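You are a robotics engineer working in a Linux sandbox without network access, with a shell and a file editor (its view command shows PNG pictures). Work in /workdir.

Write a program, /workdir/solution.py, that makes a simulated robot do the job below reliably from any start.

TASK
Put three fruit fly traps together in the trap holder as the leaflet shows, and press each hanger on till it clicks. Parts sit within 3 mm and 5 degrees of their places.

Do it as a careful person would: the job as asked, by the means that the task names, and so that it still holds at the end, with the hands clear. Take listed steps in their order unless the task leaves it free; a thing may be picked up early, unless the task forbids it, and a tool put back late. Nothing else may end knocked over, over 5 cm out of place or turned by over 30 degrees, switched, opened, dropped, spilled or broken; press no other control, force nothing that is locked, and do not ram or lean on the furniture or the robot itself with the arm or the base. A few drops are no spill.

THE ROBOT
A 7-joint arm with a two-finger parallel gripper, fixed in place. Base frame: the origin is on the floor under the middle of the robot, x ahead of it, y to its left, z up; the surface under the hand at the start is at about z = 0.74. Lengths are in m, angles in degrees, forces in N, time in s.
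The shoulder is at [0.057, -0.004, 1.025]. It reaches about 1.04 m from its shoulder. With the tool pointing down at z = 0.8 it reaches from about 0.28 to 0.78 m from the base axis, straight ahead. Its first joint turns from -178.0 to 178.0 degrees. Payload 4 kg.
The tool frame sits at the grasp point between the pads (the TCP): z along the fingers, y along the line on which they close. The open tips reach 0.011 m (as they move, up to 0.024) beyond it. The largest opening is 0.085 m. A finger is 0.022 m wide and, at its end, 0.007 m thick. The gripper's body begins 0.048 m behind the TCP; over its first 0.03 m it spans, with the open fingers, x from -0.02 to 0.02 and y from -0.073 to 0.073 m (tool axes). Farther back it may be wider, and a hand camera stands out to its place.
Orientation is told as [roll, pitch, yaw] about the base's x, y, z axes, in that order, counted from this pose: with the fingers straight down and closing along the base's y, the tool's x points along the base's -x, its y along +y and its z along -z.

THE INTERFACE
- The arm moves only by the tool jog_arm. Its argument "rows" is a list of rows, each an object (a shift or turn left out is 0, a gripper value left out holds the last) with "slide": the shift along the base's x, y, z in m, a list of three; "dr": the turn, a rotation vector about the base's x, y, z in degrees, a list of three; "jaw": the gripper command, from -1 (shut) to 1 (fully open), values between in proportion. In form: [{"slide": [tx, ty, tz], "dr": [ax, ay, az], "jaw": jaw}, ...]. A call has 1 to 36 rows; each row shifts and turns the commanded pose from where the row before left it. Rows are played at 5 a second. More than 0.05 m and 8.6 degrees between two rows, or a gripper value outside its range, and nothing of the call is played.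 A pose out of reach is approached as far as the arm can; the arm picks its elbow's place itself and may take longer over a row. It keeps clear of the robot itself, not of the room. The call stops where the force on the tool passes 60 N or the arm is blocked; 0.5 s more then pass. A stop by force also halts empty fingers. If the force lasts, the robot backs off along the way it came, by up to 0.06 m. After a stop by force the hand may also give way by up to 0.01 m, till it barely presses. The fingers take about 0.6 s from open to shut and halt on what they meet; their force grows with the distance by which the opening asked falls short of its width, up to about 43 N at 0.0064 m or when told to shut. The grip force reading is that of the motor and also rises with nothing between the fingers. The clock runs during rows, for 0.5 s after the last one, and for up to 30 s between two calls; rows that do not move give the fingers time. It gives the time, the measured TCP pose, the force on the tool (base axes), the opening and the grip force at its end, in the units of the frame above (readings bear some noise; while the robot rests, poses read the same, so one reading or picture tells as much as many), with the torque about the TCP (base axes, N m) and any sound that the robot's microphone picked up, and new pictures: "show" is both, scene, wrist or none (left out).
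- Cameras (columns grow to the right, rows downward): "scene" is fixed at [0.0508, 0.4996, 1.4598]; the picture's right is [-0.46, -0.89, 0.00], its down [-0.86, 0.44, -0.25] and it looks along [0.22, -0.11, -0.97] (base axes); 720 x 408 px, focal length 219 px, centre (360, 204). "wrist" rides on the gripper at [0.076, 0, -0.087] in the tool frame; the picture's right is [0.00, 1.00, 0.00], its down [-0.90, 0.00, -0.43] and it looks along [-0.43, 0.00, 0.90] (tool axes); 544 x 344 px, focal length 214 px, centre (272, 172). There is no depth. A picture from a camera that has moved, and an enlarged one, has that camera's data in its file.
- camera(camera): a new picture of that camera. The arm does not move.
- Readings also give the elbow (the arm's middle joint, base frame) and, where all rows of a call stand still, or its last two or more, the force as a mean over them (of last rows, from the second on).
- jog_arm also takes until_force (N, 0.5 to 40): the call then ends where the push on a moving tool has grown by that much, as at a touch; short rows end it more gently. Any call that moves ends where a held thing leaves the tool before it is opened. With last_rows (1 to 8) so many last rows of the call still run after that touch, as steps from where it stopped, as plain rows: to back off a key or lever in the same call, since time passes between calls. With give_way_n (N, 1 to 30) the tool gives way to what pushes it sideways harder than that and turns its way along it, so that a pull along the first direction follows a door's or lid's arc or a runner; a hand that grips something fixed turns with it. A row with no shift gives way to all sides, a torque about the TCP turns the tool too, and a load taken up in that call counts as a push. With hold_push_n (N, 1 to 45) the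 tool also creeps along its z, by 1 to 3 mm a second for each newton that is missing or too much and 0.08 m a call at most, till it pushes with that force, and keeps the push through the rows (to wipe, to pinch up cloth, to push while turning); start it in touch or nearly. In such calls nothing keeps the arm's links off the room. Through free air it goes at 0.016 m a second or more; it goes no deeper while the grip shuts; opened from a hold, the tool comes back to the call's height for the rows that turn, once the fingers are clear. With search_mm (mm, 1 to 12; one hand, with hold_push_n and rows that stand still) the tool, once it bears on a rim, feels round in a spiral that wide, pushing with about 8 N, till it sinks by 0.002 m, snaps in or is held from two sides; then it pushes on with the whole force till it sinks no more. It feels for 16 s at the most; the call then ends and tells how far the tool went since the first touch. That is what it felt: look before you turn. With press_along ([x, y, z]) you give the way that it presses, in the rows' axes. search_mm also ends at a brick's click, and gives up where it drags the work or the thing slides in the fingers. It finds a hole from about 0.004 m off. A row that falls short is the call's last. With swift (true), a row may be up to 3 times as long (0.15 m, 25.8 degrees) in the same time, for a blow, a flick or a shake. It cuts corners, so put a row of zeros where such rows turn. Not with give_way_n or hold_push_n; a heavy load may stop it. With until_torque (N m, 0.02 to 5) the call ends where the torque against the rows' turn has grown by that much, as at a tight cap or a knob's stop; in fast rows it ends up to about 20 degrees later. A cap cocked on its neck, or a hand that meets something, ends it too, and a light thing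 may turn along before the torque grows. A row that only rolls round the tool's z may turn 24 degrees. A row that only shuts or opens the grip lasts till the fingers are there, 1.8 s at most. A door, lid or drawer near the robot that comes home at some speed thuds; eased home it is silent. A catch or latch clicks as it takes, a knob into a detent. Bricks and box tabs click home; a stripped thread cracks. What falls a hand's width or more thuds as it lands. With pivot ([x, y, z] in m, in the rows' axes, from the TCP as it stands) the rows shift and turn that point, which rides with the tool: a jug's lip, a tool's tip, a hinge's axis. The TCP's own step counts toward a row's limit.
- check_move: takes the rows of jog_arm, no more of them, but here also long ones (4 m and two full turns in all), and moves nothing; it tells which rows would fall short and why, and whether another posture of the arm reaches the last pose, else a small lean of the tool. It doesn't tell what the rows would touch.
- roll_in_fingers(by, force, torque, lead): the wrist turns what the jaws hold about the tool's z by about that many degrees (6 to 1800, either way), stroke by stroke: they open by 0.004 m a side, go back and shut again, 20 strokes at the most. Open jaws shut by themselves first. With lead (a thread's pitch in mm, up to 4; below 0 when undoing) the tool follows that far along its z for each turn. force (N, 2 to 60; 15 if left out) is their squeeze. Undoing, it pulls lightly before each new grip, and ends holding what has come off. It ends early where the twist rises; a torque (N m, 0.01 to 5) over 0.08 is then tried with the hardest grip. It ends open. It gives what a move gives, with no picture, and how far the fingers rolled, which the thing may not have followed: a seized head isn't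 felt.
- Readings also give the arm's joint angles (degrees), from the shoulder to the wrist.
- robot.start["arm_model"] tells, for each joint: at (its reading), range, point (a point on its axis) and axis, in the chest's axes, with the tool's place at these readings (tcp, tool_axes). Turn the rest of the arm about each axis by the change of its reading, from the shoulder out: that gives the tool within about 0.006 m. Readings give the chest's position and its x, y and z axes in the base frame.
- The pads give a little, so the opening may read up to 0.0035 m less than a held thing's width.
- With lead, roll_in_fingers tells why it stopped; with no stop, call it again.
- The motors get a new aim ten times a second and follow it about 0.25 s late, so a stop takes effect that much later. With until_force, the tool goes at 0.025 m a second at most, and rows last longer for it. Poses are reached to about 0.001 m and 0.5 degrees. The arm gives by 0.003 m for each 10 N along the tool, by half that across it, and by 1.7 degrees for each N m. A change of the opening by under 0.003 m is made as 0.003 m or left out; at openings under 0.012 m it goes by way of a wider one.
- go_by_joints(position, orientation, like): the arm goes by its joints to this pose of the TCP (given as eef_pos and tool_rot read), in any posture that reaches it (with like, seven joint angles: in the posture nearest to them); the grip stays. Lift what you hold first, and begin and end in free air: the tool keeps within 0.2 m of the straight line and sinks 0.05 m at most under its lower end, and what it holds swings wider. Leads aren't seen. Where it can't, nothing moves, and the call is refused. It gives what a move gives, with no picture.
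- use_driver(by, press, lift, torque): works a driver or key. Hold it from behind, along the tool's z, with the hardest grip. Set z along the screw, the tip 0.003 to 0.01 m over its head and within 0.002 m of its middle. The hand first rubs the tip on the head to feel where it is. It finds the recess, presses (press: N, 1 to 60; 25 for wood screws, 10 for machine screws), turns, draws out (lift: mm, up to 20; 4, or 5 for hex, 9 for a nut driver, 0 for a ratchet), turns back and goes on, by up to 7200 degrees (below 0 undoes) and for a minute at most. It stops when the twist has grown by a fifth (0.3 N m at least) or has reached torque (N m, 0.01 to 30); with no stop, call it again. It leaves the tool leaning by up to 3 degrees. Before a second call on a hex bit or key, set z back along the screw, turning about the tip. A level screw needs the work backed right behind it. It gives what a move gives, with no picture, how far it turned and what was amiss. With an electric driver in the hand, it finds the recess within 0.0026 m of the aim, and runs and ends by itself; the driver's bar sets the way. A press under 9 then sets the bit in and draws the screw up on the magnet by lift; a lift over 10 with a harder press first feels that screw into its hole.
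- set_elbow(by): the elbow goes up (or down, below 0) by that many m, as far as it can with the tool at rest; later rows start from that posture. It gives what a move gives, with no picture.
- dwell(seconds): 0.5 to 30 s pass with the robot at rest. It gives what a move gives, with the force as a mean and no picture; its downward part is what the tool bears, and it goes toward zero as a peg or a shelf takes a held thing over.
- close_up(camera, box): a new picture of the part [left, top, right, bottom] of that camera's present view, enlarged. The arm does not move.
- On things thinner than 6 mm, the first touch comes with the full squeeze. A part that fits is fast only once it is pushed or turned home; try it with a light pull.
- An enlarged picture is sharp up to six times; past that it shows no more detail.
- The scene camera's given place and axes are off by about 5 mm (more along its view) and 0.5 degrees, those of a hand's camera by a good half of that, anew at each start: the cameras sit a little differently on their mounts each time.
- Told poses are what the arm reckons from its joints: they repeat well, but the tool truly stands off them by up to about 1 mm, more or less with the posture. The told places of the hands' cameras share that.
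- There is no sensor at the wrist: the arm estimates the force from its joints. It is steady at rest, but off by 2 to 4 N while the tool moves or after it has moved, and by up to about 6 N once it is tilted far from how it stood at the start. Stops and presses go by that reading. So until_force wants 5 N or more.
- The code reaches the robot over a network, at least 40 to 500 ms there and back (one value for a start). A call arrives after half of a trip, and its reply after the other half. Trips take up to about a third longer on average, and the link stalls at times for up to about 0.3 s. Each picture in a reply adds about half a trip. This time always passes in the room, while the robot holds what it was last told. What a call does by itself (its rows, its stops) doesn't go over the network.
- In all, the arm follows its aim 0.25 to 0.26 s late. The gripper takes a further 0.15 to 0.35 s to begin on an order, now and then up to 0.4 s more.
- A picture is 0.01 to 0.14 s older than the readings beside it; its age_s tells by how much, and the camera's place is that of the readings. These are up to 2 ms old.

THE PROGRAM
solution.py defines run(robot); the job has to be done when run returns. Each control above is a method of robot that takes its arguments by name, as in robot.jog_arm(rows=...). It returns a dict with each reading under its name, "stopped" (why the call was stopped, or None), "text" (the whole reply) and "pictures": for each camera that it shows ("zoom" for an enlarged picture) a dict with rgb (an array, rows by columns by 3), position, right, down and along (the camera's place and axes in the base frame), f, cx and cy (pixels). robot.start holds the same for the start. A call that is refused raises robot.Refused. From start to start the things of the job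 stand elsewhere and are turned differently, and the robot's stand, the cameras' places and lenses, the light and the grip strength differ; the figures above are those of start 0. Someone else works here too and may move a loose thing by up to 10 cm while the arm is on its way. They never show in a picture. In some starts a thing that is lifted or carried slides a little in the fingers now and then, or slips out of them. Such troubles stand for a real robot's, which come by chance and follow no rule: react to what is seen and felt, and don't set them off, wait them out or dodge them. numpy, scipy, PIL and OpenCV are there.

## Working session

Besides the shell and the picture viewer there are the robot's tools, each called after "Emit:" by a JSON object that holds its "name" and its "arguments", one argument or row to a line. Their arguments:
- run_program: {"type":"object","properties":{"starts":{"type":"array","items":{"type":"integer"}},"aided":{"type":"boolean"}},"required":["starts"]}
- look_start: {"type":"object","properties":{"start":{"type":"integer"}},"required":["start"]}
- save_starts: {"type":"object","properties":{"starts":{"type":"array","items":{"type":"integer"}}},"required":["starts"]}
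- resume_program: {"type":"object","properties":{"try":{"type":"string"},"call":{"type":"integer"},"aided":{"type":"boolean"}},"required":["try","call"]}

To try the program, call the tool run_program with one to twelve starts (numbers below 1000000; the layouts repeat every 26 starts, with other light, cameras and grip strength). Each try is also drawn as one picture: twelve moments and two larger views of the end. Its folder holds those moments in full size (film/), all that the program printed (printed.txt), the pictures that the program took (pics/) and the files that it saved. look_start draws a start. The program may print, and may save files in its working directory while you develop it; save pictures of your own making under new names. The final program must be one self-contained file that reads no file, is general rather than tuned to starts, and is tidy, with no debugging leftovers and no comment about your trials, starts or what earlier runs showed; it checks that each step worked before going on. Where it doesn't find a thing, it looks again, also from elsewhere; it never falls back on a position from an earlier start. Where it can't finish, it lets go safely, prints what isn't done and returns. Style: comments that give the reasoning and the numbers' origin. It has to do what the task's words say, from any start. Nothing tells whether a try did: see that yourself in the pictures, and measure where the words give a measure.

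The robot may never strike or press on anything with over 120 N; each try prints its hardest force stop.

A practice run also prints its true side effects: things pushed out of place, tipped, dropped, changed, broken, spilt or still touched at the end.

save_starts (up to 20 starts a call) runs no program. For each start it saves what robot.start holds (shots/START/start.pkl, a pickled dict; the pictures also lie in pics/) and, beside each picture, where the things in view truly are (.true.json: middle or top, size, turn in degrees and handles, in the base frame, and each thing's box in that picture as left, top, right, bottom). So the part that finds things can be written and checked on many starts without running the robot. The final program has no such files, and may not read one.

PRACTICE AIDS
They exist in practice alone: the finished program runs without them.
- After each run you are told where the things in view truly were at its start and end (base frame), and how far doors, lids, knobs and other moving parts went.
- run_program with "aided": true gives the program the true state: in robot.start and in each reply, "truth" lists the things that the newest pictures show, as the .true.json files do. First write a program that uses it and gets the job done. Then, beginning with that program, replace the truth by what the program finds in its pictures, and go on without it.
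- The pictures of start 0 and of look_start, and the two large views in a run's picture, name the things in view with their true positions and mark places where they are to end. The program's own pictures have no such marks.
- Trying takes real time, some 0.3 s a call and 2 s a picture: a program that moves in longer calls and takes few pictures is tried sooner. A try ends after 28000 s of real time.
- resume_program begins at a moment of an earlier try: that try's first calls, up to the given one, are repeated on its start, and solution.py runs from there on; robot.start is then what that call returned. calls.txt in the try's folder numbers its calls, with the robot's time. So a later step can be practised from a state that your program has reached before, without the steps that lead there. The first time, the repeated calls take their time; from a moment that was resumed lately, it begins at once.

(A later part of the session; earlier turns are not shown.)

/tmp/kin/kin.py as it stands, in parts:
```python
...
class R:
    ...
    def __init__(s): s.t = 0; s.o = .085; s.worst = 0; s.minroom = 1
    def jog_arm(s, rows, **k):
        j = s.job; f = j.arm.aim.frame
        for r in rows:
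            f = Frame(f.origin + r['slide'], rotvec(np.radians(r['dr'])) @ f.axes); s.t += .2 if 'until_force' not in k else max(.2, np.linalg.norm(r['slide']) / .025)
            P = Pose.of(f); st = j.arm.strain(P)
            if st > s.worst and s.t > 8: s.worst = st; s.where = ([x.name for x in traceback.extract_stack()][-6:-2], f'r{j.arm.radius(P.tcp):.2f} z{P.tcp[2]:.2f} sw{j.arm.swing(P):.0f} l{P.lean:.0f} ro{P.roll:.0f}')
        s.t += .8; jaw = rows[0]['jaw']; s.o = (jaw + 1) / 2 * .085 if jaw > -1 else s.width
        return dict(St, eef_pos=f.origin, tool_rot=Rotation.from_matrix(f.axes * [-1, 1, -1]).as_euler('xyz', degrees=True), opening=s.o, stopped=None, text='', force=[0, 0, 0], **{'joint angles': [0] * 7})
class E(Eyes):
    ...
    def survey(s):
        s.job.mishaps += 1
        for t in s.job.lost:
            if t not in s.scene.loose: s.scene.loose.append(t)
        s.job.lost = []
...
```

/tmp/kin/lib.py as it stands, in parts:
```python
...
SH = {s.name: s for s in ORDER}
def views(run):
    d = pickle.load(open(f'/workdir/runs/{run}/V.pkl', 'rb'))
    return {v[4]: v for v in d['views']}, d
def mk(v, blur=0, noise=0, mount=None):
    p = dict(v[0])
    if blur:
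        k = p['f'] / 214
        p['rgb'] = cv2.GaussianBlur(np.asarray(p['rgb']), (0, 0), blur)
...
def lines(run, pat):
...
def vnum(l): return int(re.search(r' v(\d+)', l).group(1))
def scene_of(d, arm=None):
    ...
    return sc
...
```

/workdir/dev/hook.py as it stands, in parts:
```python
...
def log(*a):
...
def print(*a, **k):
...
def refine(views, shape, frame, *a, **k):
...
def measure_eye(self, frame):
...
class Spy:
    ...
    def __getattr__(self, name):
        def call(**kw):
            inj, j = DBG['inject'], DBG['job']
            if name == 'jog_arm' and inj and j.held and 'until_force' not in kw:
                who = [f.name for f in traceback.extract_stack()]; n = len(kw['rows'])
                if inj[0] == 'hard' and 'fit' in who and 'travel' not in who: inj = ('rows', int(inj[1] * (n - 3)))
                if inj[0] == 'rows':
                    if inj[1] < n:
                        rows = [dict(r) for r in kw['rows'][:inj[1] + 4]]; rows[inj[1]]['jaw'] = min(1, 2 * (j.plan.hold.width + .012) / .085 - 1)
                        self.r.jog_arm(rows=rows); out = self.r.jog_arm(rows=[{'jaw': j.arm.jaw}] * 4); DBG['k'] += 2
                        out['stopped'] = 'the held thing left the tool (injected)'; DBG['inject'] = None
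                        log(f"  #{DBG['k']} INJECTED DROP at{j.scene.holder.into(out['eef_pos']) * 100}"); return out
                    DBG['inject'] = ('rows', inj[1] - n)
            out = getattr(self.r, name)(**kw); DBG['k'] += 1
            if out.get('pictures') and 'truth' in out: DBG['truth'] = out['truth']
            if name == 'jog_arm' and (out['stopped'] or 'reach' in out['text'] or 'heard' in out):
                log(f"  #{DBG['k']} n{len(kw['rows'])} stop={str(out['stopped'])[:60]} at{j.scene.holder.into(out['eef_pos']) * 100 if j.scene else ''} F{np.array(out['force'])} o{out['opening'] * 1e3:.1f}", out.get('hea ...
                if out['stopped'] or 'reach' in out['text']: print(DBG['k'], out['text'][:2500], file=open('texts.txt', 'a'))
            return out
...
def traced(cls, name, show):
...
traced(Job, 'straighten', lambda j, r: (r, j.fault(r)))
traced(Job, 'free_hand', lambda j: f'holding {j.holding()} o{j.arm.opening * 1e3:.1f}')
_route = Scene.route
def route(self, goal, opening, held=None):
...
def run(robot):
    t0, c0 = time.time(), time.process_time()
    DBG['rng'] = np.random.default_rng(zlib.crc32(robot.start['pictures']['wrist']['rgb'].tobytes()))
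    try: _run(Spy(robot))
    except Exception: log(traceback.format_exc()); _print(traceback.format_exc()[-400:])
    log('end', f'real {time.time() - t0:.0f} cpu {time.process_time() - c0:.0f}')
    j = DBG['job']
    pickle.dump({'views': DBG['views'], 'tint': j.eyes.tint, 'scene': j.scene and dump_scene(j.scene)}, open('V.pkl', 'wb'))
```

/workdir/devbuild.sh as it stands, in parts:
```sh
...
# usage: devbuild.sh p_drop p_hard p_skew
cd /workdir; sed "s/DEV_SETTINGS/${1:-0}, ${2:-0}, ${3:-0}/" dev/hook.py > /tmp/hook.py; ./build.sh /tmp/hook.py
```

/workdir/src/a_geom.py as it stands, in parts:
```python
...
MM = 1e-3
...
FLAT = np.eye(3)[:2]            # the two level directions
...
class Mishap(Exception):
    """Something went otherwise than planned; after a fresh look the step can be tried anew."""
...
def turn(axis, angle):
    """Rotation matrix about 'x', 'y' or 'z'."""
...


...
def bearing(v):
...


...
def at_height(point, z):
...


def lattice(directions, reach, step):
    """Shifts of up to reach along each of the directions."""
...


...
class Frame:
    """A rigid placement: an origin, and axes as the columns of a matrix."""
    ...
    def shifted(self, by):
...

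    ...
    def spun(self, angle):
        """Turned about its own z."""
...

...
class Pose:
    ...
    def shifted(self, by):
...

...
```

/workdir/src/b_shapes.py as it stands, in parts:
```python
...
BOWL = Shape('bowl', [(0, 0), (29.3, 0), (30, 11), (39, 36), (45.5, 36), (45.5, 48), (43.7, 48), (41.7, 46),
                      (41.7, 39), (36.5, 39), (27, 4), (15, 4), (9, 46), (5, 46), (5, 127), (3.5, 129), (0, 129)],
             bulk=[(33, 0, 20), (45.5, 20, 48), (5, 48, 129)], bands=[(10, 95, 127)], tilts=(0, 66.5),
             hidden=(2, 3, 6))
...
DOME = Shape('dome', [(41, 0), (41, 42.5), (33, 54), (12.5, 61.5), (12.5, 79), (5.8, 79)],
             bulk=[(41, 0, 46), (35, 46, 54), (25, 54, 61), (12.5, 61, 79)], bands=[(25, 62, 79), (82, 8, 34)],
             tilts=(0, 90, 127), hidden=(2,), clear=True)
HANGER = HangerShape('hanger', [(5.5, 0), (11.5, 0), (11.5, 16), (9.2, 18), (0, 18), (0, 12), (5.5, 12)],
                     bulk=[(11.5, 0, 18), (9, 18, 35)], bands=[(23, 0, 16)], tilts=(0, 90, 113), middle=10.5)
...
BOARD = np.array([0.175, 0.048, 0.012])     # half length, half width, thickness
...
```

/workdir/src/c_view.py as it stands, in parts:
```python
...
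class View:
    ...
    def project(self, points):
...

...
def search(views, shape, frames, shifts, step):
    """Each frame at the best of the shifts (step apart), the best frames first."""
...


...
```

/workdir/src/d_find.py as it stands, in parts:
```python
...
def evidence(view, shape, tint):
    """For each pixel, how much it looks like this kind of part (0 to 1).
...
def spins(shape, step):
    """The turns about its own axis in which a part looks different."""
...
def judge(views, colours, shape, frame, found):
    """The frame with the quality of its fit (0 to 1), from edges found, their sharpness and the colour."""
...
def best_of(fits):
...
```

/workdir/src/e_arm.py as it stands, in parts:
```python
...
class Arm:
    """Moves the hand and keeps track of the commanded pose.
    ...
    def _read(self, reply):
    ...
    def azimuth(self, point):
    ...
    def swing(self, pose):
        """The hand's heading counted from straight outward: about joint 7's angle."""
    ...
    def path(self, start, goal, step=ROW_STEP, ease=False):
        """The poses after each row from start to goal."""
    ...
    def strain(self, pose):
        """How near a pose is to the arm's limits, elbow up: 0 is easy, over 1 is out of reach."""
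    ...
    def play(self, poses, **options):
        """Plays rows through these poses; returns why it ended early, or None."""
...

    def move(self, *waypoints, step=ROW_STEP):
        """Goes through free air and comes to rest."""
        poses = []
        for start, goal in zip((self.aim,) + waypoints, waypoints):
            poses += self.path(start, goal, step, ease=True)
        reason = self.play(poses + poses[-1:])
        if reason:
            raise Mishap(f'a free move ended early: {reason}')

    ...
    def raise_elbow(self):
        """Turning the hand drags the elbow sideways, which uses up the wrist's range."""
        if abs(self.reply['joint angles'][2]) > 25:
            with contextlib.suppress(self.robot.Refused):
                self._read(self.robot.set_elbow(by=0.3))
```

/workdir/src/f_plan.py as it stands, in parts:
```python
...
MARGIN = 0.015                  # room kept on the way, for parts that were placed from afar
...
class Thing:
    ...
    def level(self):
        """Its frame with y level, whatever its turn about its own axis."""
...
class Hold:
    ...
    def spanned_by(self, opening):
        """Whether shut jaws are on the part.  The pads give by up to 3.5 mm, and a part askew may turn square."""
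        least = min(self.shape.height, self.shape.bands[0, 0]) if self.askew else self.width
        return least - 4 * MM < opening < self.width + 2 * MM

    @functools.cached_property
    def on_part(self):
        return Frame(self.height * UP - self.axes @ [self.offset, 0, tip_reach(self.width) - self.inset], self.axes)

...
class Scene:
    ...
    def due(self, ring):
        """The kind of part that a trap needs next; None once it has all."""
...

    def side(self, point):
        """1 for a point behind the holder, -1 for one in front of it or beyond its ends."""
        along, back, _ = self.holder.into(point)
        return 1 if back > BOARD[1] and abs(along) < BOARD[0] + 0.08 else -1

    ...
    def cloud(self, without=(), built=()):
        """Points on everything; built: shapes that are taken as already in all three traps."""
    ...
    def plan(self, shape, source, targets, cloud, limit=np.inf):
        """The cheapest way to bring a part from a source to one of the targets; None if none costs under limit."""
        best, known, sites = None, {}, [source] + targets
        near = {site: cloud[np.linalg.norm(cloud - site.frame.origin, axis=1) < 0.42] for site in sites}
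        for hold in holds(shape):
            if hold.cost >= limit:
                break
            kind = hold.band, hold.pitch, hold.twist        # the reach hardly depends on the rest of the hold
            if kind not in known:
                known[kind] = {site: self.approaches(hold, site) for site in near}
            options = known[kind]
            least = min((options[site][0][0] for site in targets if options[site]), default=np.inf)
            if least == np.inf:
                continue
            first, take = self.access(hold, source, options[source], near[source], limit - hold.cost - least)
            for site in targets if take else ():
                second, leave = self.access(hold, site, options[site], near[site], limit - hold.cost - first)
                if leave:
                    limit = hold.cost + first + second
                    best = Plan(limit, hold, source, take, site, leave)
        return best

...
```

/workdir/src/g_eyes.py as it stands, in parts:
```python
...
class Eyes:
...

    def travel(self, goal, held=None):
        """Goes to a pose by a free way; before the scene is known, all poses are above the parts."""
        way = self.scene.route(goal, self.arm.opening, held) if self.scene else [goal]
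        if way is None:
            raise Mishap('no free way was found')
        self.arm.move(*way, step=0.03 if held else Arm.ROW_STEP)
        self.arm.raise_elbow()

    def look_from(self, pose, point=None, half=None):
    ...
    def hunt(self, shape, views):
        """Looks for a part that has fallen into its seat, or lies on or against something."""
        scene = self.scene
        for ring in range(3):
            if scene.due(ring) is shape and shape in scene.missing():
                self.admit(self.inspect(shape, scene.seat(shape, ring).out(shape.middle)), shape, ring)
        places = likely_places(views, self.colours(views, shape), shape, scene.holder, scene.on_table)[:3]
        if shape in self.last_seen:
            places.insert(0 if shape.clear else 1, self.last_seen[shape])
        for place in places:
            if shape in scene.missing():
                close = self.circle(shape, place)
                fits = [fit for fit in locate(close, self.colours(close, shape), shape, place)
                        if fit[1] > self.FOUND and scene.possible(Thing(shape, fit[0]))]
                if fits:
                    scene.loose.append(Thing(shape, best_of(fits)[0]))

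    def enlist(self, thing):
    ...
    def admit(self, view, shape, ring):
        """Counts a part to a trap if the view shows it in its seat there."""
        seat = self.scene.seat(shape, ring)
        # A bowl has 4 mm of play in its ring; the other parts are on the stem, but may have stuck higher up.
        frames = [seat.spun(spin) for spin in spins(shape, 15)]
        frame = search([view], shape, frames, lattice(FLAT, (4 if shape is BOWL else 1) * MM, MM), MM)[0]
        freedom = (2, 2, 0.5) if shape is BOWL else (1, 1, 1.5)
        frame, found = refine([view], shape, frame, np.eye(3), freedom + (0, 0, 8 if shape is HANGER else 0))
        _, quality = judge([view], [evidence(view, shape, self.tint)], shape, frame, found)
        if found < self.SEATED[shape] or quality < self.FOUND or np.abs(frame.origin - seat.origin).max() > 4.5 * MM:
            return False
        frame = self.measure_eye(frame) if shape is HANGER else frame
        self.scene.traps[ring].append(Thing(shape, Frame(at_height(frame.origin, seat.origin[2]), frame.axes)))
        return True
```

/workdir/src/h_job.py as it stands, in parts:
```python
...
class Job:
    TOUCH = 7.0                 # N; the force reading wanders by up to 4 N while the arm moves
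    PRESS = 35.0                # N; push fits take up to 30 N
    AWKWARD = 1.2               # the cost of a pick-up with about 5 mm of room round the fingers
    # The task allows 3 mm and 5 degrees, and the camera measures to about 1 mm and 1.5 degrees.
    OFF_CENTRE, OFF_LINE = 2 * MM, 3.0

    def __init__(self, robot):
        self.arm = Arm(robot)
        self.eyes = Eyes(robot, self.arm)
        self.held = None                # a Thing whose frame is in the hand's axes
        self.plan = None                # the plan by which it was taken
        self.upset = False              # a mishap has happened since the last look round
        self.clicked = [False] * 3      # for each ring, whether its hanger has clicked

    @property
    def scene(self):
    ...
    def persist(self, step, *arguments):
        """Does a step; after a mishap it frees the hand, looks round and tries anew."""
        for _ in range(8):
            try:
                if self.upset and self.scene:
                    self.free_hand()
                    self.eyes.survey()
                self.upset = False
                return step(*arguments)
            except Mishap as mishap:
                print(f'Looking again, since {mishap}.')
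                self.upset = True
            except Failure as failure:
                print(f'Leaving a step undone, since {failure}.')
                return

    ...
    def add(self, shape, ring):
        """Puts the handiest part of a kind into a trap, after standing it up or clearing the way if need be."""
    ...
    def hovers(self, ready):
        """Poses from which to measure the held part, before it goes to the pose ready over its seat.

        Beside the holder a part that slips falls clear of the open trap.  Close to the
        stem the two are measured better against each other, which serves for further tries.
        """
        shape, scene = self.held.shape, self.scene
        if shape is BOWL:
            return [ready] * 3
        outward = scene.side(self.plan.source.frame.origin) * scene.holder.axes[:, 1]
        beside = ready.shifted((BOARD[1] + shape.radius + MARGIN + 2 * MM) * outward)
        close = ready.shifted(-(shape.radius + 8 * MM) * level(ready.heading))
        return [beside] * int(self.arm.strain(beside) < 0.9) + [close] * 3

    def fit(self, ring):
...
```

```bash
cd /workdir && grep -v "route" runs/025_start0/log.txt | cut -c1-220 | sed -n '/^\[1262\]/,$p' | head -70; echo; grep -c "out of reach" runs/024_start*/texts.txt 2>/dev/null
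```

```text
[1262]   v147 identify hanger q0.78 at[-12.1 -18. ] err[-0.8  0.1  0.4] tilt 0.0/0 yaw 94.9/95.0
[1262]   confirm hanger True moved[-0.6  0.2 -0.1] err[-0.8  0.1  0.4] tilt 0.0/0 yaw -84.9/95.0
[1262] #449 grip hanger at[-12.1 -18.    1. ] tilt0 c0.53 b0 p0 tw0 pl14 h2.5 i0 take(sw23 l0 r0) leave(sw81 l0) to[-0.1  0.  13. ] tilt0
[1275]   #455 INJECTED DROP at[-0.  -7.6 18.4]
[1281] PRINT Looking again, since a free move ended early: the held thing left the tool (injected).
[1281] #455 free_hand holding False o0.0
[1282] #456 survey
[1331]   v154 identify hanger q0.01 at[-11.    4.5] err[  46.3   25.5 -135.5] tilt 90.0/0 yaw -45.5/135.0
[1336]   v155 identify hanger q0.00 at[-11.2   6.5] err[  53.9   36.5 -129.5] tilt 0.0/0 yaw 60.5/135.0
[1343]   v156 identify hanger q0.26 at[20.8 37.1] err[129.4 422.6   0.5] tilt 90.0/90 yaw -74.1/-16.0
[1349]   v157 identify hanger q0.78 at[-0.  -7.8] err[-0.3  1.3  0.4] tilt 0.0/0 yaw 134.4/135.0
[1355]   v158 admit plug found 0.44 moved[-0.1  0.3  0.2] err[-7.4 -5.8 50.2] tilt 0.0/0
[1376]   v159-162 LOCATE plug place[519.6 406.7 756. ] q0.84 at[12.4  0.7  2.8] okTrue err[-0.5  1.1 -0.1] tilt 0.2/0 cpu30
[1376] #488 surveyed; missing []
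[1412]   v163 identify hanger q0.77 at[-0.1 -7.8] err[-0.7  1.   0.4] tilt 0.0/0 yaw 135.6/135.0
[1412]   confirm hanger True moved[-0.3 -0.3 -0.1] err[-0.7  1.   0.4] tilt 0.0/0 yaw 135.6/135.0
[1412] #491 grip hanger at[-0.1 -7.8  1. ] tilt0 c1.67 b0 p0 tw0 pl14 h6.5 i0 take(sw80 l0 r0) leave(sw81 l0) to[-0.1  0.  13. ] tilt0
[1417]   #493 n16 stop=stopped in row 6: the force on the tool changed by as much a at[-0.  -7.8  8.1] F[0.  0.1 0.5] o36.7 
[1420] PRINT Looking again, since the hand met something on its way to the hanger.
[1420] #494 free_hand holding False o36.7
[1420] #494 survey
[1474]   v170 identify hanger q0.78 at[-0.  -7.8] err[-0.5  1.1  0.4] tilt 0.0/0 yaw 135.0/135.0
[1480]   v171 admit plug found 0.45 moved[-0.1  0.2 -0.1] err[-7.4 -5.9 49.9] tilt 0.0/0
[1503]   v172-175 LOCATE plug place[519.6 406.7 756. ] q0.83 at[12.4  0.6  2.8] okTrue err[-0.7  1.2  0.2] tilt 0.2/0 cpu32
[1503] #522 surveyed; missing []
[1541]   v176 identify hanger q0.78 at[-0.1 -7.8] err[-0.3  1.4  0.5] tilt 0.0/0 yaw 136.2/135.0
[1541]   confirm hanger True moved[ 0.2  0.3 -0. ] err[-0.3  1.5  0.4] tilt 0.0/0 yaw 136.2/135.0
[1541] #524 grip hanger at[-0.1 -7.8  1. ] tilt0 c1.81 b0 p0 tw0 pl14 h5.5 i0 take(sw-99 l0 r0) leave(sw-99 l0) to[-0.1  0.  13. ] tilt0
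[1547]   #526 n16 stop=stopped in row 5: the force on the tool changed by as much a at[ 0.  -7.8  8.1] F[0.1 0.  0.1] o36.7 
[1550] PRINT Looking again, since the hand met something on its way to the hanger.
[1550] #527 free_hand holding False o36.7
[1550] #527 survey
[1606]   v183 identify hanger q0.24 at[-18.    3.3] err[ -18.4   67.9 -135.5] tilt 90.1/0 yaw -165.9/135.0
[1612]   v184 identify hanger q0.29 at[-16.8   4.7] err[   7.6   59.9 -137. ] tilt 112.7/0 yaw 149.6/135.0
[1617]   v185 identify hanger q0.23 at[-18.6   3.5] err[ -24.5   71.8 -135.5] tilt 90.0/0 yaw -132.3/135.0
[1622]   v186 identify hanger q0.48 at[-18.6  -3.5] err[ -74.1   21.9 -135.5] tilt 90.0/0 yaw 47.2/135.0
[1629]   v187 identify hanger q0.76 at[-0.1 -7.8] err[-0.6  1.7  0.4] tilt 0.0/0 yaw 136.1/135.0
[1635]   v188 admit plug found 0.41 moved[-0.6 -0.   0.1] err[-5.9 -6.1 50.1] tilt 0.0/0
[1654]   v189-192 LOCATE plug place[508.9 413.  756. ] q0.83 at[12.4  0.6  2.8] okTrue err[-0.9  1.3 -0.3] tilt 179.9/0 cpu41
[1654] #561 surveyed; missing []
[1687]   v193 identify hanger q0.77 at[-0.  -7.8] err[-0.8  0.8  0.4] tilt 0.0/0 yaw 135.5/135.0
[1687]   confirm hanger True moved[-0.2 -1.  -0.1] err[-0.8  0.8  0.4] tilt 0.0/0 yaw 135.5/135.0
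[1687] #563 grip hanger at[-0.  -7.8  1. ] tilt0 c3.66 b0 p0 tw0 pl14 h6.5 i0 take(sw80 l0 r0) leave(sw81 l0) to[-0.1  0.  13. ] tilt0
[1693]   #565 n16 stop=stopped in row 6: the force on the tool changed by as much a at[-0.1 -7.9  8. ] F[0.1 0.1 0.6] o36.7 
[1696] PRINT Looking again, since the hand met something on its way to the hanger.
[1696] #566 free_hand holding False o36.7
[1696] #566 survey
[1745]   v200 identify hanger q0.00 at[60.5 26.8] err[345.   72.1   6.5] tilt 0.0/90 yaw 0.0/-16.0
[1751]   v201 identify hanger q0.04 at[-10.6   6.7] err[  59.4   26.2 -135.5] tilt 90.0/0 yaw 0.6/135.0
[1757]   v202 identify hanger q0.07 at[-12.6   5.7] err[  42.1   35.2 -137. ] tilt 113.0/0 yaw 62.2/135.0
[1764]   v203 identify hanger q0.28 at[20.8 37.1] err[129.3 422.4   0.5] tilt 90.0/90 yaw -73.9/-16.0
[1770]   v204 identify hanger q0.77 at[-0.  -7.8] err[-0.2  1.2  0.4] tilt 0.0/0 yaw 134.3/135.0
[1776]   v205 admit plug found 0.45 moved[ 0.  -0.1 -0.1] err[-7.3 -5.2 49.9] tilt 0.0/0
[1798]   v206-209 LOCATE plug place[519.6 406.7 756. ] q0.84 at[12.4  0.6  2.8] okTrue err[-0.8  1.2 -0.2] tilt 0.2/0 cpu30
[1798] #599 surveyed; missing []
[1835]   v210 identify hanger q0.75 at[-0.  -7.8] err[0.  1.1 0.4] tilt 0.0/0 yaw 137.0/135.0
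[1835]   confirm hanger True moved[ 0.2 -0.1 -0.1] err[-0.   1.1  0.4] tilt 0.0/0 yaw 136.9/135.0
[1835] #601 grip hanger at[-0.  -7.8  1. ] tilt0 c3.81 b0 p0 tw0 pl14 h5.5 i0 take(sw-98 l0 r0) leave(sw-99 l0) to[-0.1  0.  13. ] tilt0
[1840]   #603 n16 stop=stopped in row 5: the force on the tool changed by as much a at[-0.  -7.7  8.1] F[-0.2  1.4  1. ] o36.7 
[1843] PRINT Looking again, since the hand met something on its way to the hanger.
[1843] #604 free_hand holding False o36.7
[1843] #604 survey
[1895]   v217 identify hanger q0.28 at[-16.7   4.8] err[   8.6   60.  -137. ] tilt 113.0/0 yaw 145.0/135.0
[1901]   v218 identify hanger q0.24 at[-18.6   3.4] err[ -25.9   70.5 -135.5] tilt 89.9/0 yaw -141.4/135.0
[1906]   v219 identify hanger q0.25 at[-17.6   3.8] err[ -10.9   62.  -129.5] tilt 0.0/0 yaw 35.0/135.0
[1911]   v220 identify hanger q0.48 at[-18.6  -3.5] err[ -73.4   22.5 -135.5] tilt 89.9/0 yaw 44.4/135.0
[1917]   v221 identify hanger q0.76 at[-0.1 -7.7] err[-0.3  1.8  0.4] tilt 0.0/0 yaw 134.7/135.0
[1923]   v222 admit plug found 0.39 moved[ 0.1 -0.1  0.2] err[-5.3 -5.2 50.2] tilt 0.0/0
[1942]   v223-226 LOCATE plug place[508.9 413.  756. ] q0.84 at[12.4  0.6  2.8] okTrue err[-0.9  1.2 -0.2] tilt 179.7/0 cpu25
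[1942] #638 surveyed; missing []

runs/024_start2/texts.txt:0
runs/024_start36/texts.txt:0
runs/024_start4/texts.txt:0
runs/024_start52/texts.txt:0
runs/024_start60/texts.txt:0
```

```bash
cd /workdir && cut -c1-700 runs/027_start10/printed.txt | head -30; echo; cut -c1-400 runs/026_start10/printed.txt | head -40
```

```text
CHECK 23 0.5s {'stopped': None, 'text': 'every row is in reach', 'every row is in reach': '', 'pictures': {}}
  go t5.9 r0.50 az0 z1.00 sw0 l-0 [-22.5, 32.5, -37.7, 77.7, 19.8, 76.4, -15.3] elbow z 1.382
elbow t7.7 r0.50 az0 z1.00 sw0 l0 [-5.9, 28.0, -8.5, 78.5, 4.2, 73.9, -2.7] elbow z 1.397
CHECK 8 0.3s {'stopped': None, 'text': 'every row is in reach', 'every row is in reach': '', 'pictures': {}}
  go t11.0 r0.50 az-0 z0.96 sw0 l60 [2.6, 20.3, 5.3, 144.8, 4.2, -45.1, -3.5] elbow z 1.419
CHECK 9 0.9s {'stopped': None, 'text': 'every row is in reach', 'every row is in reach': '', 'pictures': {}}
  go t14.5 r0.50 az-0 z0.96 sw70 l60 [-33.1, 39.6, -1.1, 98.5, 119.6, -75.0, -42.5] elbow z 1.349
CHECK 8 0.3s {'stopped': None, 'text': 'every row is in reach', 'every row is in reach': '', 'pictures': {}}
  go t17.4 r0.50 az0 z1.00 sw70 l0 [13.1, 28.0, 22.0, 79.6, 169.4, -74.2, -100.7] elbow z 1.3948
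CHECK 11 0.9s {'stopped': None, 'text': 'every row is in reach', 'every row is in reach': '', 'pictures': {}}
CHECK 13 0.3s {'stopped': None, 'text': 'every row is in reach', 'every row is in reach': '', 'pictures': {}}
CHECK 22 0.8s {'stopped': None, 'text': 'would fall short: row 16, 17, 18, 19, 20, 21, 22 (row 16: joint 6, 7 at its end (1 is at the shoulder); short by 0.002 m and 4.0 degrees; another posture of the arm reaches the last pose)', 'would fall short': 'row 16, 17, 18, 19, 20, 21, 22 (row 16: joint 6, 7 at its end (1 is at the shoulder); short by 0.002 m and 4.0 degrees; another posture of the arm reaches the last pose)', 'pictures': {}}
MISHAP a free move ended early: out of reach
  go t21.8 r0.50 az-0 z1.00 sw-49 l0 [36.3, 69.3, 116.1, 80.6, 108.6, -117.5, -175.3] elbow z 1.1682
CHECK 13 0.3s {'stopped': None, 'text': 'every row is in reach', 'every row is in reach': '', 'pictures': {}}
  go t25.6 r0.50 az-0 z1.00 sw50 l0 [39.5, 49.1, 86.2, 80.3, 130.7, -93.7, -89.6] elbow z 1.296
time_s: 25.6
eef_pos: [0.5562, -0.0046, 1.0007]
tool_rot: [-0.2, 0.2, -130.3]
force: [1.0, -0.2, -0.2]
moment: [0.12, 0.2, -0.01]
opening: 0.0851
grip_force: 0.1
joint angles: [39.5, 49.1, 86.2, 80.3, 130.7, -93.7, -89.6]
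elbow: [0.316, 0.196, 1.296]
joints allow a turn about the tool's z of: [90.0, -300.0]
chest position: [0.0001, 0.0, 1.0248]
chest axes: [[1.0, 0.0, 0.0], [0.0, 1.0, 0.0], [0.0, 0.0, 1.0]]
CHECK 3 0.9s {'stopped': None, 'text': 'every row is in reach', 'every row is in reach': '', 'pictures': {}}
  go t27.4 r0.42 az-0 z1.08 sw50 l0 [50.4, 38.4, 96.2, 84.9, 141.4, -97.9, -88.6] elbow z 1.3509

  go t5.8 r0.50 az0 z1.00 sw-0 l-0 [-22.3, 32.6, -37.5, 77.5, 19.7, 76.6, -15.5] elbow z 1.381
elbow t7.6 r0.50 az0 z1.00 sw-0 l-0 [-6.2, 28.1, -9.0, 78.3, 4.4, 74.0, -3.2] elbow z 1.396
  go t10.9 r0.50 az-0 z0.96 sw0 l60 [3.4, 20.2, 6.3, 144.6, 4.9, -44.6, -4.1] elbow z 1.419
  go t14.3 r0.50 az0 z0.96 sw70 l60 [-32.7, 39.8, -0.4, 98.2, 119.5, -75.7, -42.6] elbow z 1.3479
  go t17.1 r0.50 az0 z1.00 sw70 l-0 [13.0, 28.0, 21.8, 79.4, 169.7, -74.4, -100.8] elbow z 1.3951
elbow t17.1 r0.50 az0 z1.00 sw70 l-0 [13.0, 28.0, 21.8, 79.4, 169.7, -74.4, -100.8] elbow z 1.3951
JOINTS None t31.1 r0.50 az0 z1.00 sw70 l-0 [-6.0, 27.9, -9.0, 78.6, 4.7, 73.8, 66.4] elbow z 1.3969
  go t34.1 r0.50 az0 z1.00 sw0 l0 [3.1, 27.3, 6.2, 79.1, -3.2, 73.5, 3.6] elbow z 1.3978
elbow t34.1 r0.50 az0 z1.00 sw0 l0 [3.1, 27.3, 6.2, 79.1, -3.2, 73.5, 3.6] elbow z 1.3978
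  go t37.3 r0.50 az-0 z0.96 sw0 l60 [-12.8, 21.8, -14.6, 144.5, -4.7, -46.2, 7.7] elbow z 1.4158
  go t40.7 r0.50 az0 z0.96 sw-70 l60 [27.5, 39.9, -6.1, 98.9, -115.9, -78.2, 40.6] elbow z 1.3478
  go t43.5 r0.50 az-0 z1.00 sw-69 l0 [-17.6, 30.6, -28.6, 77.9, -165.3, -75.2, 99.0] elbow z 1.389
elbow t44.7 r0.50 az-0 z1.00 sw-69 l0 [-11.7, 29.0, -18.4, 78.2, -170.7, -74.3, 103.4] elbow z 1.394
JOINTS None t54.7 r0.55 az0 z1.00 sw-0 l35 [-8.4, 15.5, -9.4, 109.2, 6.7, 20.6, -5.5] elbow z 1.4311
  go t56.9 r0.50 az0 z1.00 sw0 l0 [-6.5, 28.2, -9.5, 78.2, 4.7, 74.0, -3.1] elbow z 1.3959
elbow t56.9 r0.50 az0 z1.00 sw0 l0 [-6.5, 28.2, -9.5, 78.2, 4.7, 74.0, -3.1] elbow z 1.3959
  go t60.1 r0.50 az-0 z0.96 sw0 l60 [5.9, 20.5, 9.1, 144.7, 5.3, -45.2, -5.1] elbow z 1.4189
  go t63.5 r0.50 az0 z0.96 sw70 l60 [-30.8, 39.7, 2.3, 98.2, 118.3, -76.9, -41.8] elbow z 1.348
  go t66.3 r0.50 az0 z1.00 sw70 l0 [14.8, 28.5, 25.2, 79.4, 167.6, -74.8, -99.2] elbow z 1.393
elbow t67.4 r0.50 az-0 z1.00 sw70 l0 [14.8, 28.5, 25.1, 79.4, 167.6, -74.8, -99.2] elbow z 1.393
MISHAP a free move ended early: out of reach
  go t71.5 r0.50 az-0 z1.00 sw-49 l-0 [36.2, 69.1, 115.8, 80.3, 108.6, -117.5, -175.4] elbow z 1.1701
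MISHAP a free move ended early: out of reach
  go t72.5 r0.50 az-0 z1.00 sw-49 l-0 [36.1, 69.0, 115.8, 80.6, 108.8, -117.4, -175.6] elbow z 1.171
JOINTS None t85.7 r0.55 az-0 z1.00 sw0 l35 [-10.7, 15.8, -12.3, 108.8, 9.5, 21.1, -7.6] elbow z 1.4298
  go t87.8 r0.50 az-0 z1.00 sw-0 l-0 [-8.3, 28.3, -12.6, 78.4, 6.3, 73.9, -4.9] elbow z 1.3961
elbow t87.8 r0.50 az-0 z1.00 sw-0 l-0 [-8.3, 28.3, -12.6, 78.4, 6.3, 73.9, -4.9] elbow z 1.3961
  go t91.1 r0.50 az0 z0.96 sw-0 l60 [6.3, 20.7, 9.5, 144.9, 5.4, -45.6, -5.9] elbow z 1.418
  go t94.7 r0.50 az0 z0.96 sw-70 l60 [40.4, 39.7, 13.7, 99.6, -124.4, -68.4, 45.9] elbow z 1.3469
  go t97.5 r0.50 az0 z1.00 sw-70 l0 [-8.6, 28.2, -13.3, 78.9, -173.3, -73.5, 104.7] elbow z 1.3959
elbow t97.5 r0.50 az0 z1.00 sw-70 l0 [-8.6, 28.2, -13.3, 78.9, -173.3, -73.5, 104.7] elbow z 1.3959
MISHAP a free move ended early: out of reach
  go t101.7 r0.50 az0 z1.00 sw48 l0 [-32.4, 72.1, -114.9, 77.8, -104.1, -117.1, 175.7] elbow z 1.159
MISHAP a free move ended early: out of reach
  go t102.6 r0.50 az0 z1.00 sw49 l0 [-32.3, 72.5, -115.8, 79.0, -103.4, -117.4, 175.1] elbow z 1.1571
JOINTS None t120.9 r0.45 az-0 z1.06 sw0 l-0 [-8.2, 19.5, -10.9, 80.5, 3.7, 80.4, -2.7] elbow z 1.4218
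```

```bash
cd /workdir && mkdir -p old/v4 && cp src/*.py old/v4/ && python3 - <<'EOF'
import re
def sub(path, old, new, count=1):
    s = open(path).read()
    assert s.count(old) >= 1, (path, old)
    assert count != 1 or s.count(old) == 1, (path, old, s.count(old))
    open(path, 'w').write(s.replace(old, new))

sub('src/b_shapes.py', "tilts=(0, 90, 127), hidden=(2,), clear=True)", "tilts=(0, 90, 127, 180), hidden=(2,), clear=True)")

sub('src/f_plan.py', '''        """Whether shut jaws are on the part.  The pads give by up to 3.5 mm, and a part askew may turn square."""
        least = min(self.shape.height, self.shape.bands[0, 0]) if self.askew else self.width
        return least - 4 * MM < opening < self.width + 2 * MM
''', '''        """Whether shut jaws are on the part.

        The pads give by up to 3.5 mm and the dome's thin wall by some 6 more, and a part askew may turn square.
        """
        least = min(self.shape.height, self.shape.bands[0, 0]) if self.askew else self.width
        return least - max(4 * MM, 0.15 * least) < opening < self.width + 2 * MM
''')
sub('src/f_plan.py', '''        """The cheapest way to bring a part from a source to one of the targets; None if none costs under limit."""
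        best, known, sites = None, {}, [source] + targets
        near = {site: cloud[np.linalg.norm(cloud - site.frame.origin, axis=1) < 0.42] for site in sites}
''', '''        """The cheapest way to bring a part from a source to one of the targets; None if none costs under limit.

        cloud holds everything but the part and the sites' traps, each of which is in the way at the other sites.
        """
        best, known, near, sites = None, {}, {}, [source] + targets
        built = {thing for site in sites for thing in site.trap}
        for site in sites:
            points = np.concatenate([cloud] + [thing.points for thing in built - set(site.trap)])
            near[site] = points[np.linalg.norm(points - site.frame.origin, axis=1) < 0.42]
''')

sub('src/e_arm.py', '''    def move(self, *waypoints, step=ROW_STEP):
        """Goes through free air and comes to rest."""
        poses = []
        for start, goal in zip((self.aim,) + waypoints, waypoints):
            poses += self.path(start, goal, step, ease=True)
        reason = self.play(poses + poses[-1:])
''', '''    def course(self, waypoints, step=ROW_STEP):
        """The poses after each row through the waypoints, easing off at each."""
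        return [pose for ends in zip([self.aim, *waypoints], waypoints) for pose in self.path(*ends, step, ease=True)]

    def can_follow(self, waypoints):
        """Whether the arm gets through the waypoints from its present posture."""
        poses = self.course(waypoints)
        rows, _ = self.rows(self.aim, poses[::-(len(poses) // 36 + 1)][::-1])
        try:
            return 'would fall short' not in self.robot.check_move(rows=rows)['text']
        except self.robot.Refused:
            return True

    def move(self, *waypoints, step=ROW_STEP):
        """Goes through free air and comes to rest."""
        poses = self.course(waypoints, step)
        reason = self.play(poses + poses[-1:])
''')
sub('src/e_arm.py', '''                self._read(self.robot.set_elbow(by=0.3))
''', '''                self._read(self.robot.set_elbow(by=0.3))

    @property
    def flipped(self):
        """A leaning hand can take the wrist past straight, after which joints 5 and 7 are half a turn off."""
        twist, bend = self.reply['joint angles'][4:6]
        return bend < 0 and abs(twist) > 90

    def take_usual_posture(self, pose):
        """Goes to a pose by the joints: elbow up, wrist bent down."""
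        angles = Rotation.from_matrix(pose.frame.axes * [-1, 1, -1]).as_euler('xyz', degrees=True)
        usual = [self.azimuth(pose.tcp), 30, 0, 70, 0, 80, self.swing(pose)]
        with contextlib.suppress(self.robot.Refused):
            self._read(self.robot.go_by_joints(position=pose.tcp.tolist(), orientation=angles.tolist(),
                                               like=[float(angle) for angle in usual]))
            self.aim = self.pose
''')

sub('src/g_eyes.py', '''    def travel(self, goal, held=None):
        """Goes to a pose by a free way; before the scene is known, all poses are above the parts."""
        way = self.scene.route(goal, self.arm.opening, held) if self.scene else [goal]
        if way is None:
            raise Mishap('no free way was found')
        self.arm.move(*way, step=0.03 if held else Arm.ROW_STEP)
        self.arm.raise_elbow()
''', '''    def way_to(self, goal, held):
        """Waypoints through free air; before the scene is known, all poses are above the parts."""
        way = self.scene.route(goal, self.arm.opening, held) if self.scene else [goal]
        if way is None:
            raise Mishap('no free way was found')
        return way

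    def travel(self, goal, held=None):
        """Goes to a pose by a free way.  A flipped wrist is set right, but with a part in the hand only if need be."""
        arm = self.arm
        for _ in range(2):
            way = self.way_to(goal, held)
            if (arm.flipped and not held) or not arm.can_follow(way):
                self.unwind(arm.swing(goal), held)
                way = self.way_to(goal, held)
            arm.move(*way, step=0.03 if held else Arm.ROW_STEP)
            if held or not arm.flipped:
                break
        arm.raise_elbow()

    def unwind(self, swing, held):
        """Changes to the usual posture, high over the table's near side: the hand may swing by 0.2 m in that."""
        arm, aim = self.arm, self.arm.aim
        perch = functools.partial(arm.polar, 0.42, np.clip(arm.azimuth(aim.tcp), -70, 70), 1.08)
        for turn_by, lean in itertools.product((0, 45, -45), (0, aim.lean)):
            with contextlib.suppress(Mishap):
                way = self.way_to(perch(np.clip(arm.swing(aim) + turn_by, -150, 150), lean), held)
                if arm.can_follow(way):
                    break
        else:
            return
        arm.move(*way, step=0.03)
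        arm.take_usual_posture(perch(swing))
''')
sub('src/g_eyes.py', '''        # A bowl has 4 mm of play in its ring; the other parts are on the stem, but may have stuck higher up.
        frames = [seat.spun(spin) for spin in spins(shape, 15)]
        frame = search([view], shape, frames, lattice(FLAT, (4 if shape is BOWL else 1) * MM, MM), MM)[0]
''', '''        # A bowl has 4 mm of play in its ring and the others 1 mm on the stem, where they may have stuck higher up.
        frames = [seat.spun(spin) for spin in spins(shape, 15)]
        frame = search([view], shape, frames, lattice(FLAT, (4 if shape is BOWL else 3) * MM, 0.5 * MM), MM)[0]
''')
sub('src/g_eyes.py', '''                if fits:
                    scene.loose.append(Thing(shape, best_of(fits)[0]))
''', '''                if fits:
                    scene.add(Thing(shape, best_of(fits)[0]))
''')
sub('src/g_eyes.py', '''        _, quality = judge([view], [evidence(view, shape, self.tint)], shape, frame, found)
        if found < self.SEATED[shape] or quality < self.FOUND or np.abs(frame.origin - seat.origin).max() > 4.5 * MM:
            return False
        frame = self.measure_eye(frame) if shape is HANGER else frame
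        self.scene.traps[ring].append(Thing(shape, Frame(at_height(frame.origin, seat.origin[2]), frame.axes)))
        return True
''', '''        _, quality = judge([view], [evidence(view, shape, self.tint)], shape, frame, found)
        if found < self.SEATED[shape] or quality < self.FOUND:
            return False
        return self.scene.count_in(Thing(shape, self.measure_eye(frame) if shape is HANGER else frame), ring)
''')
sub('src/g_eyes.py', '''                    scene.add(Thing(shape, best_of(fits)[0]))
''', '''                    thing = Thing(shape, best_of(fits)[0])
                    if not any(scene.count_in(thing, ring) for ring in range(3)):
                        scene.loose.append(thing)
''')
sub('src/f_plan.py', '''    def side(self, point):
''', '''    def count_in(self, thing, ring):
        """Counts a part to a trap if it is the one due there and stands in its seat, to within a bowl's play."""
        seat = self.seat(thing.shape, ring)
        if thing.shape is not self.due(ring) or not thing.upright or \\
                np.abs(thing.frame.origin - seat.origin).max() > 4.5 * MM:
            return False
        axes = turn('z', bearing(thing.frame.axes[:, 0]))
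        self.traps[ring].append(Thing(thing.shape, Frame(at_height(thing.frame.origin, seat.origin[2]), axes)))
        return True

    def side(self, point):
''')

sub('src/h_job.py', '''    OFF_CENTRE, OFF_LINE = 2 * MM, 3.0
''', '''    OFF_CENTRE, OFF_LINE = 2 * MM, 3.0
    TRIES, PATIENCE = 6, 16     # mishaps after which a step, and the whole job, is given up
''')
sub('src/h_job.py', '''        self.upset = False              # a mishap has happened since the last look round
''', '''        self.upset = False              # a mishap has happened since the last look round
        self.mishaps = 0
''')
sub('src/h_job.py', '''        for _ in range(8):
            try:
''', '''        for _ in range(min(self.TRIES, self.PATIENCE - self.mishaps)):
            try:
''')
sub('src/h_job.py', '''                self.upset = True
''', '''                self.upset, self.mishaps = True, self.mishaps + 1
''')
sub('src/h_job.py', '''        Beside the holder a part that slips falls clear of the open trap.  Close to the
        stem the two are measured better against each other, which serves for further tries.
''', '''        Beside the holder a part that slips falls clear of the open trap, and best so far from it that
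        the hand can get at it again.  Close to the stem the two are measured better against each other,
        which serves for further tries.
''')
sub('src/h_job.py', '''        beside = ready.shifted((BOARD[1] + shape.radius + MARGIN + 2 * MM) * outward)
        close = ready.shifted(-(shape.radius + 8 * MM) * level(ready.heading))
        return [beside] * int(self.arm.strain(beside) < 0.9) + [close] * 3
''', '''        beside = [ready.shifted((BOARD[1] + radius + MARGIN + 2 * MM) * outward)
                  for radius in (DOME.radius, shape.radius)]
        close = ready.shifted(-(shape.radius + 8 * MM) * level(ready.heading))
        return [pose for pose in beside if self.arm.strain(pose) < 0.9][:1] + [close] * 3
''')

sub('dev/hook.py', "            inj, j = DBG['inject'], DBG['job']\n", "            inj, j = DBG['inject'], DBG['job']\n            if time.time() - DBG['t0'] > 3000: raise RuntimeError('real time cap')\n")
sub('dev/hook.py', "    t0, c0 = time.time(), time.process_time()\n", "    t0, c0 = time.time(), time.process_time(); DBG['t0'] = t0\n")
sub('dev/hook.py', "            return out\n        return call", "            if name == 'check_move' and 'would fall short' in out['text']: log('  CHECK', out['text'][-200:])\n            if name == 'go_by_joints': log('  JOINTS', out['stopped'], out['joint angles'])\n            return out\n        return call")
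sub('dev/hook.py', "traced(Job, 'free_hand'", "traced(Eyes, 'unwind', lambda e, s, h: (s, bool(h), e.arm.reply['joint angles']))\ntraced(Job, 'free_hand'")
sub('dev/kin.py', "    def jog_arm(s, rows, **k):", "    def check_move(s, rows): assert len(rows) <= 36; return {'text': ''}\n    def jog_arm(s, rows, **k):")
sub('dev/kin.py', "s.job.mishaps += 1", "pass")
EOF
./build.sh && cat > dev/u15.py <<'EOF'
"""admit on all recorded admit views"""
from lib import *
import glob, os
for run in sys.argv[1:]:
    V, d = views(run); 
    for l in lines(run, r' admit '):
        n = vnum(l); shape = SH[l.split('admit ')[1].split()[0]]; v = mk(V[n]); sc = scene_of(d['scene'])
        ring = int(np.argmin([np.linalg.norm(v.project(sc.seat(shape, r).out(shape.middle)) - v.size / 2) for r in range(3)]))
        if shape is BOWL: continue
        seat = sc.seat(shape, ring)
        T = [t for t in V[n][3] if shape.name in t['name']]; mid = seat.out([0, 0, shape.height / 2]); there = T and min(np.linalg.norm(mid - t['centre']) for t in T) < .006
        out = []
        for reach, step in ((1, 1), (3, .5)):
            frames = [seat.spun(spin) for spin in spins(shape, 15)]
            frame = search([v], shape, frames, lattice(FLAT, reach * MM, step * MM), MM)[0]
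            frame, found = refine([v], shape, frame, np.eye(3), (1, 1, 1.5, 0, 0, 8 if shape is HANGER else 0))
            q = judge([v], [evidence(v, shape, d['tint'])], shape, frame, found)[1]
            out.append(f'{found:.2f} q{q:.2f} {(frame.origin - seat.origin) * 1e3}')
        print(run, n, shape.name, 'THERE' if there else 'empty', ' | '.join(out), flush=True)
EOF
cd dev && export OMP_NUM_THREADS=1 && (timeout 500 python3 u15.py 025_start0 025_start38 025_start3 024_start2 024_start3 024_start4 024_start8 > /tmp/a1.txt 2>&1 & timeout 500 python3 u15.py 025_start5 025_start9 025_start7 024_start11 024_start12 024_start27 024_start31 > /tmp/a2.txt 2>&1; wait); cat /tmp/a1.txt /tmp/a2.txt | sort -k3,4 -k5,5n | awk '{k=$3 $4; a[k]=a[k] "\n" $0; n[k]++; L[k,n[k]]=$0} END{for(k in n){print k, n[k]; if (k ~ /THERE/) for(i=1;i<=3&&i<=n[k];i++)print L[k,i]; else for(i=n[k];i>n[k]-5&&i>0;i--)print L[k,i]}}'
```

```text
plugTHERE 43
025_start0 44 plug THERE 0.61 q0.61 [0.8  0.32 0.04] | 0.95 q0.78 [ 2.72 -0.41  0.76]
025_start0 52 plug THERE 0.64 q0.62 [ 0.67 -0.24  0.13] | 0.89 q0.76 [ 2.85 -0.7   0.56]
024_start31 42 plug THERE 0.77 q0.72 [0.61 0.37 0.81] | 0.77 q0.72 [0.66 0.38 0.96]
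plugempty 11
025_start0 205 plug empty 0.45 q0.31 [-0.97 -0.09 -0.07] | 0.50 q0.31 [-2.87 -0.92 -0.05]
025_start0 171 plug empty 0.45 q0.31 [-1.1  -0.81 -0.14] | 0.51 q0.32 [-3.09 -1.09  0.44]
025_start0 158 plug empty 0.44 q0.31 [-1.07 -0.69  0.21] | 0.46 q0.30 [-2.58 -1.35 -0.08]
025_start0 75 plug empty 0.43 q0.29 [ 0.25  0.71 -0.02] | 0.43 q0.35 [2.67 2.71 0.08]
025_start0 253 plug empty 0.42 q0.29 [ 0.77 -0.92 -0.3 ] | 0.43 q0.30 [ 0.84 -0.93 -0.2 ]
hangerTHERE 55
025_start9 107 hanger THERE 0.79 q0.80 [ 1.44 -2.08 -0.69] | 0.92 q0.84 [ 1.64 -2.35 -0.95]
025_start3 248 hanger THERE 0.90 q0.89 [ 1.09  0.28 -0.87] | 0.90 q0.89 [ 1.06  0.31 -0.77]
024_start11 71 hanger THERE 0.91 q0.82 [ 0.13  0.98 -0.9 ] | 0.96 q0.84 [ 0.27  0.97 -0.68]
hangerempty 1
024_start4 93 hanger empty 0.46 q0.00 [1.03 0.57 0.27] | 0.72 q0.14 [-1.89  3.    0.13]
domeTHERE 38
024_start3 56 dome THERE 0.53 q0.49 [0.51 1.25 0.56] | 0.53 q0.50 [0.66 1.49 0.99]
024_start3 60 dome THERE 0.53 q0.48 [ 0.88 -0.1   1.47] | 0.53 q0.48 [ 0.88 -0.1   1.47]
024_start3 52 dome THERE 0.57 q0.54 [0.45 0.75 1.43] | 0.57 q0.55 [0.46 0.76 1.47]
cageTHERE 42
024_start31 30 cage THERE 0.88 q0.71 [0.37 0.38 1.31] | 0.88 q0.71 [0.37 0.38 1.31]
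024_start31 34 cage THERE 0.89 q0.77 [ 0.1  -0.99  1.63] | 0.89 q0.78 [ 0.09 -0.98  1.58]
024_start11 33 cage THERE 0.90 q0.70 [-0.34  0.29  1.23] | 0.90 q0.70 [-0.35  0.3   1.28]
domeempty 36
025_start38 72 dome empty 0.64 q0.05 [ 1.33 -1.65  5.33] | 0.63 q0.05 [ 1.34 -1.64  5.37]
025_start0 106 dome empty 0.63 q0.06 [-0.85  0.23  5.04] | 0.45 q0.03 [-3.84  2.9   0.43]
025_start0 107 dome empty 0.61 q0.06 [-1.8   1.15  5.43] | 0.49 q0.04 [-1.61  2.31  0.33]
025_start7 88 dome empty 0.60 q0.05 [ 1.14 -0.43  5.05] | 0.60 q0.05 [ 1.15 -0.43  5.08]
025_start7 148 dome empty 0.59 q0.05 [ 1.26 -0.34  4.94] | 0.59 q0.05 [ 1.26 -0.34  4.94]
```

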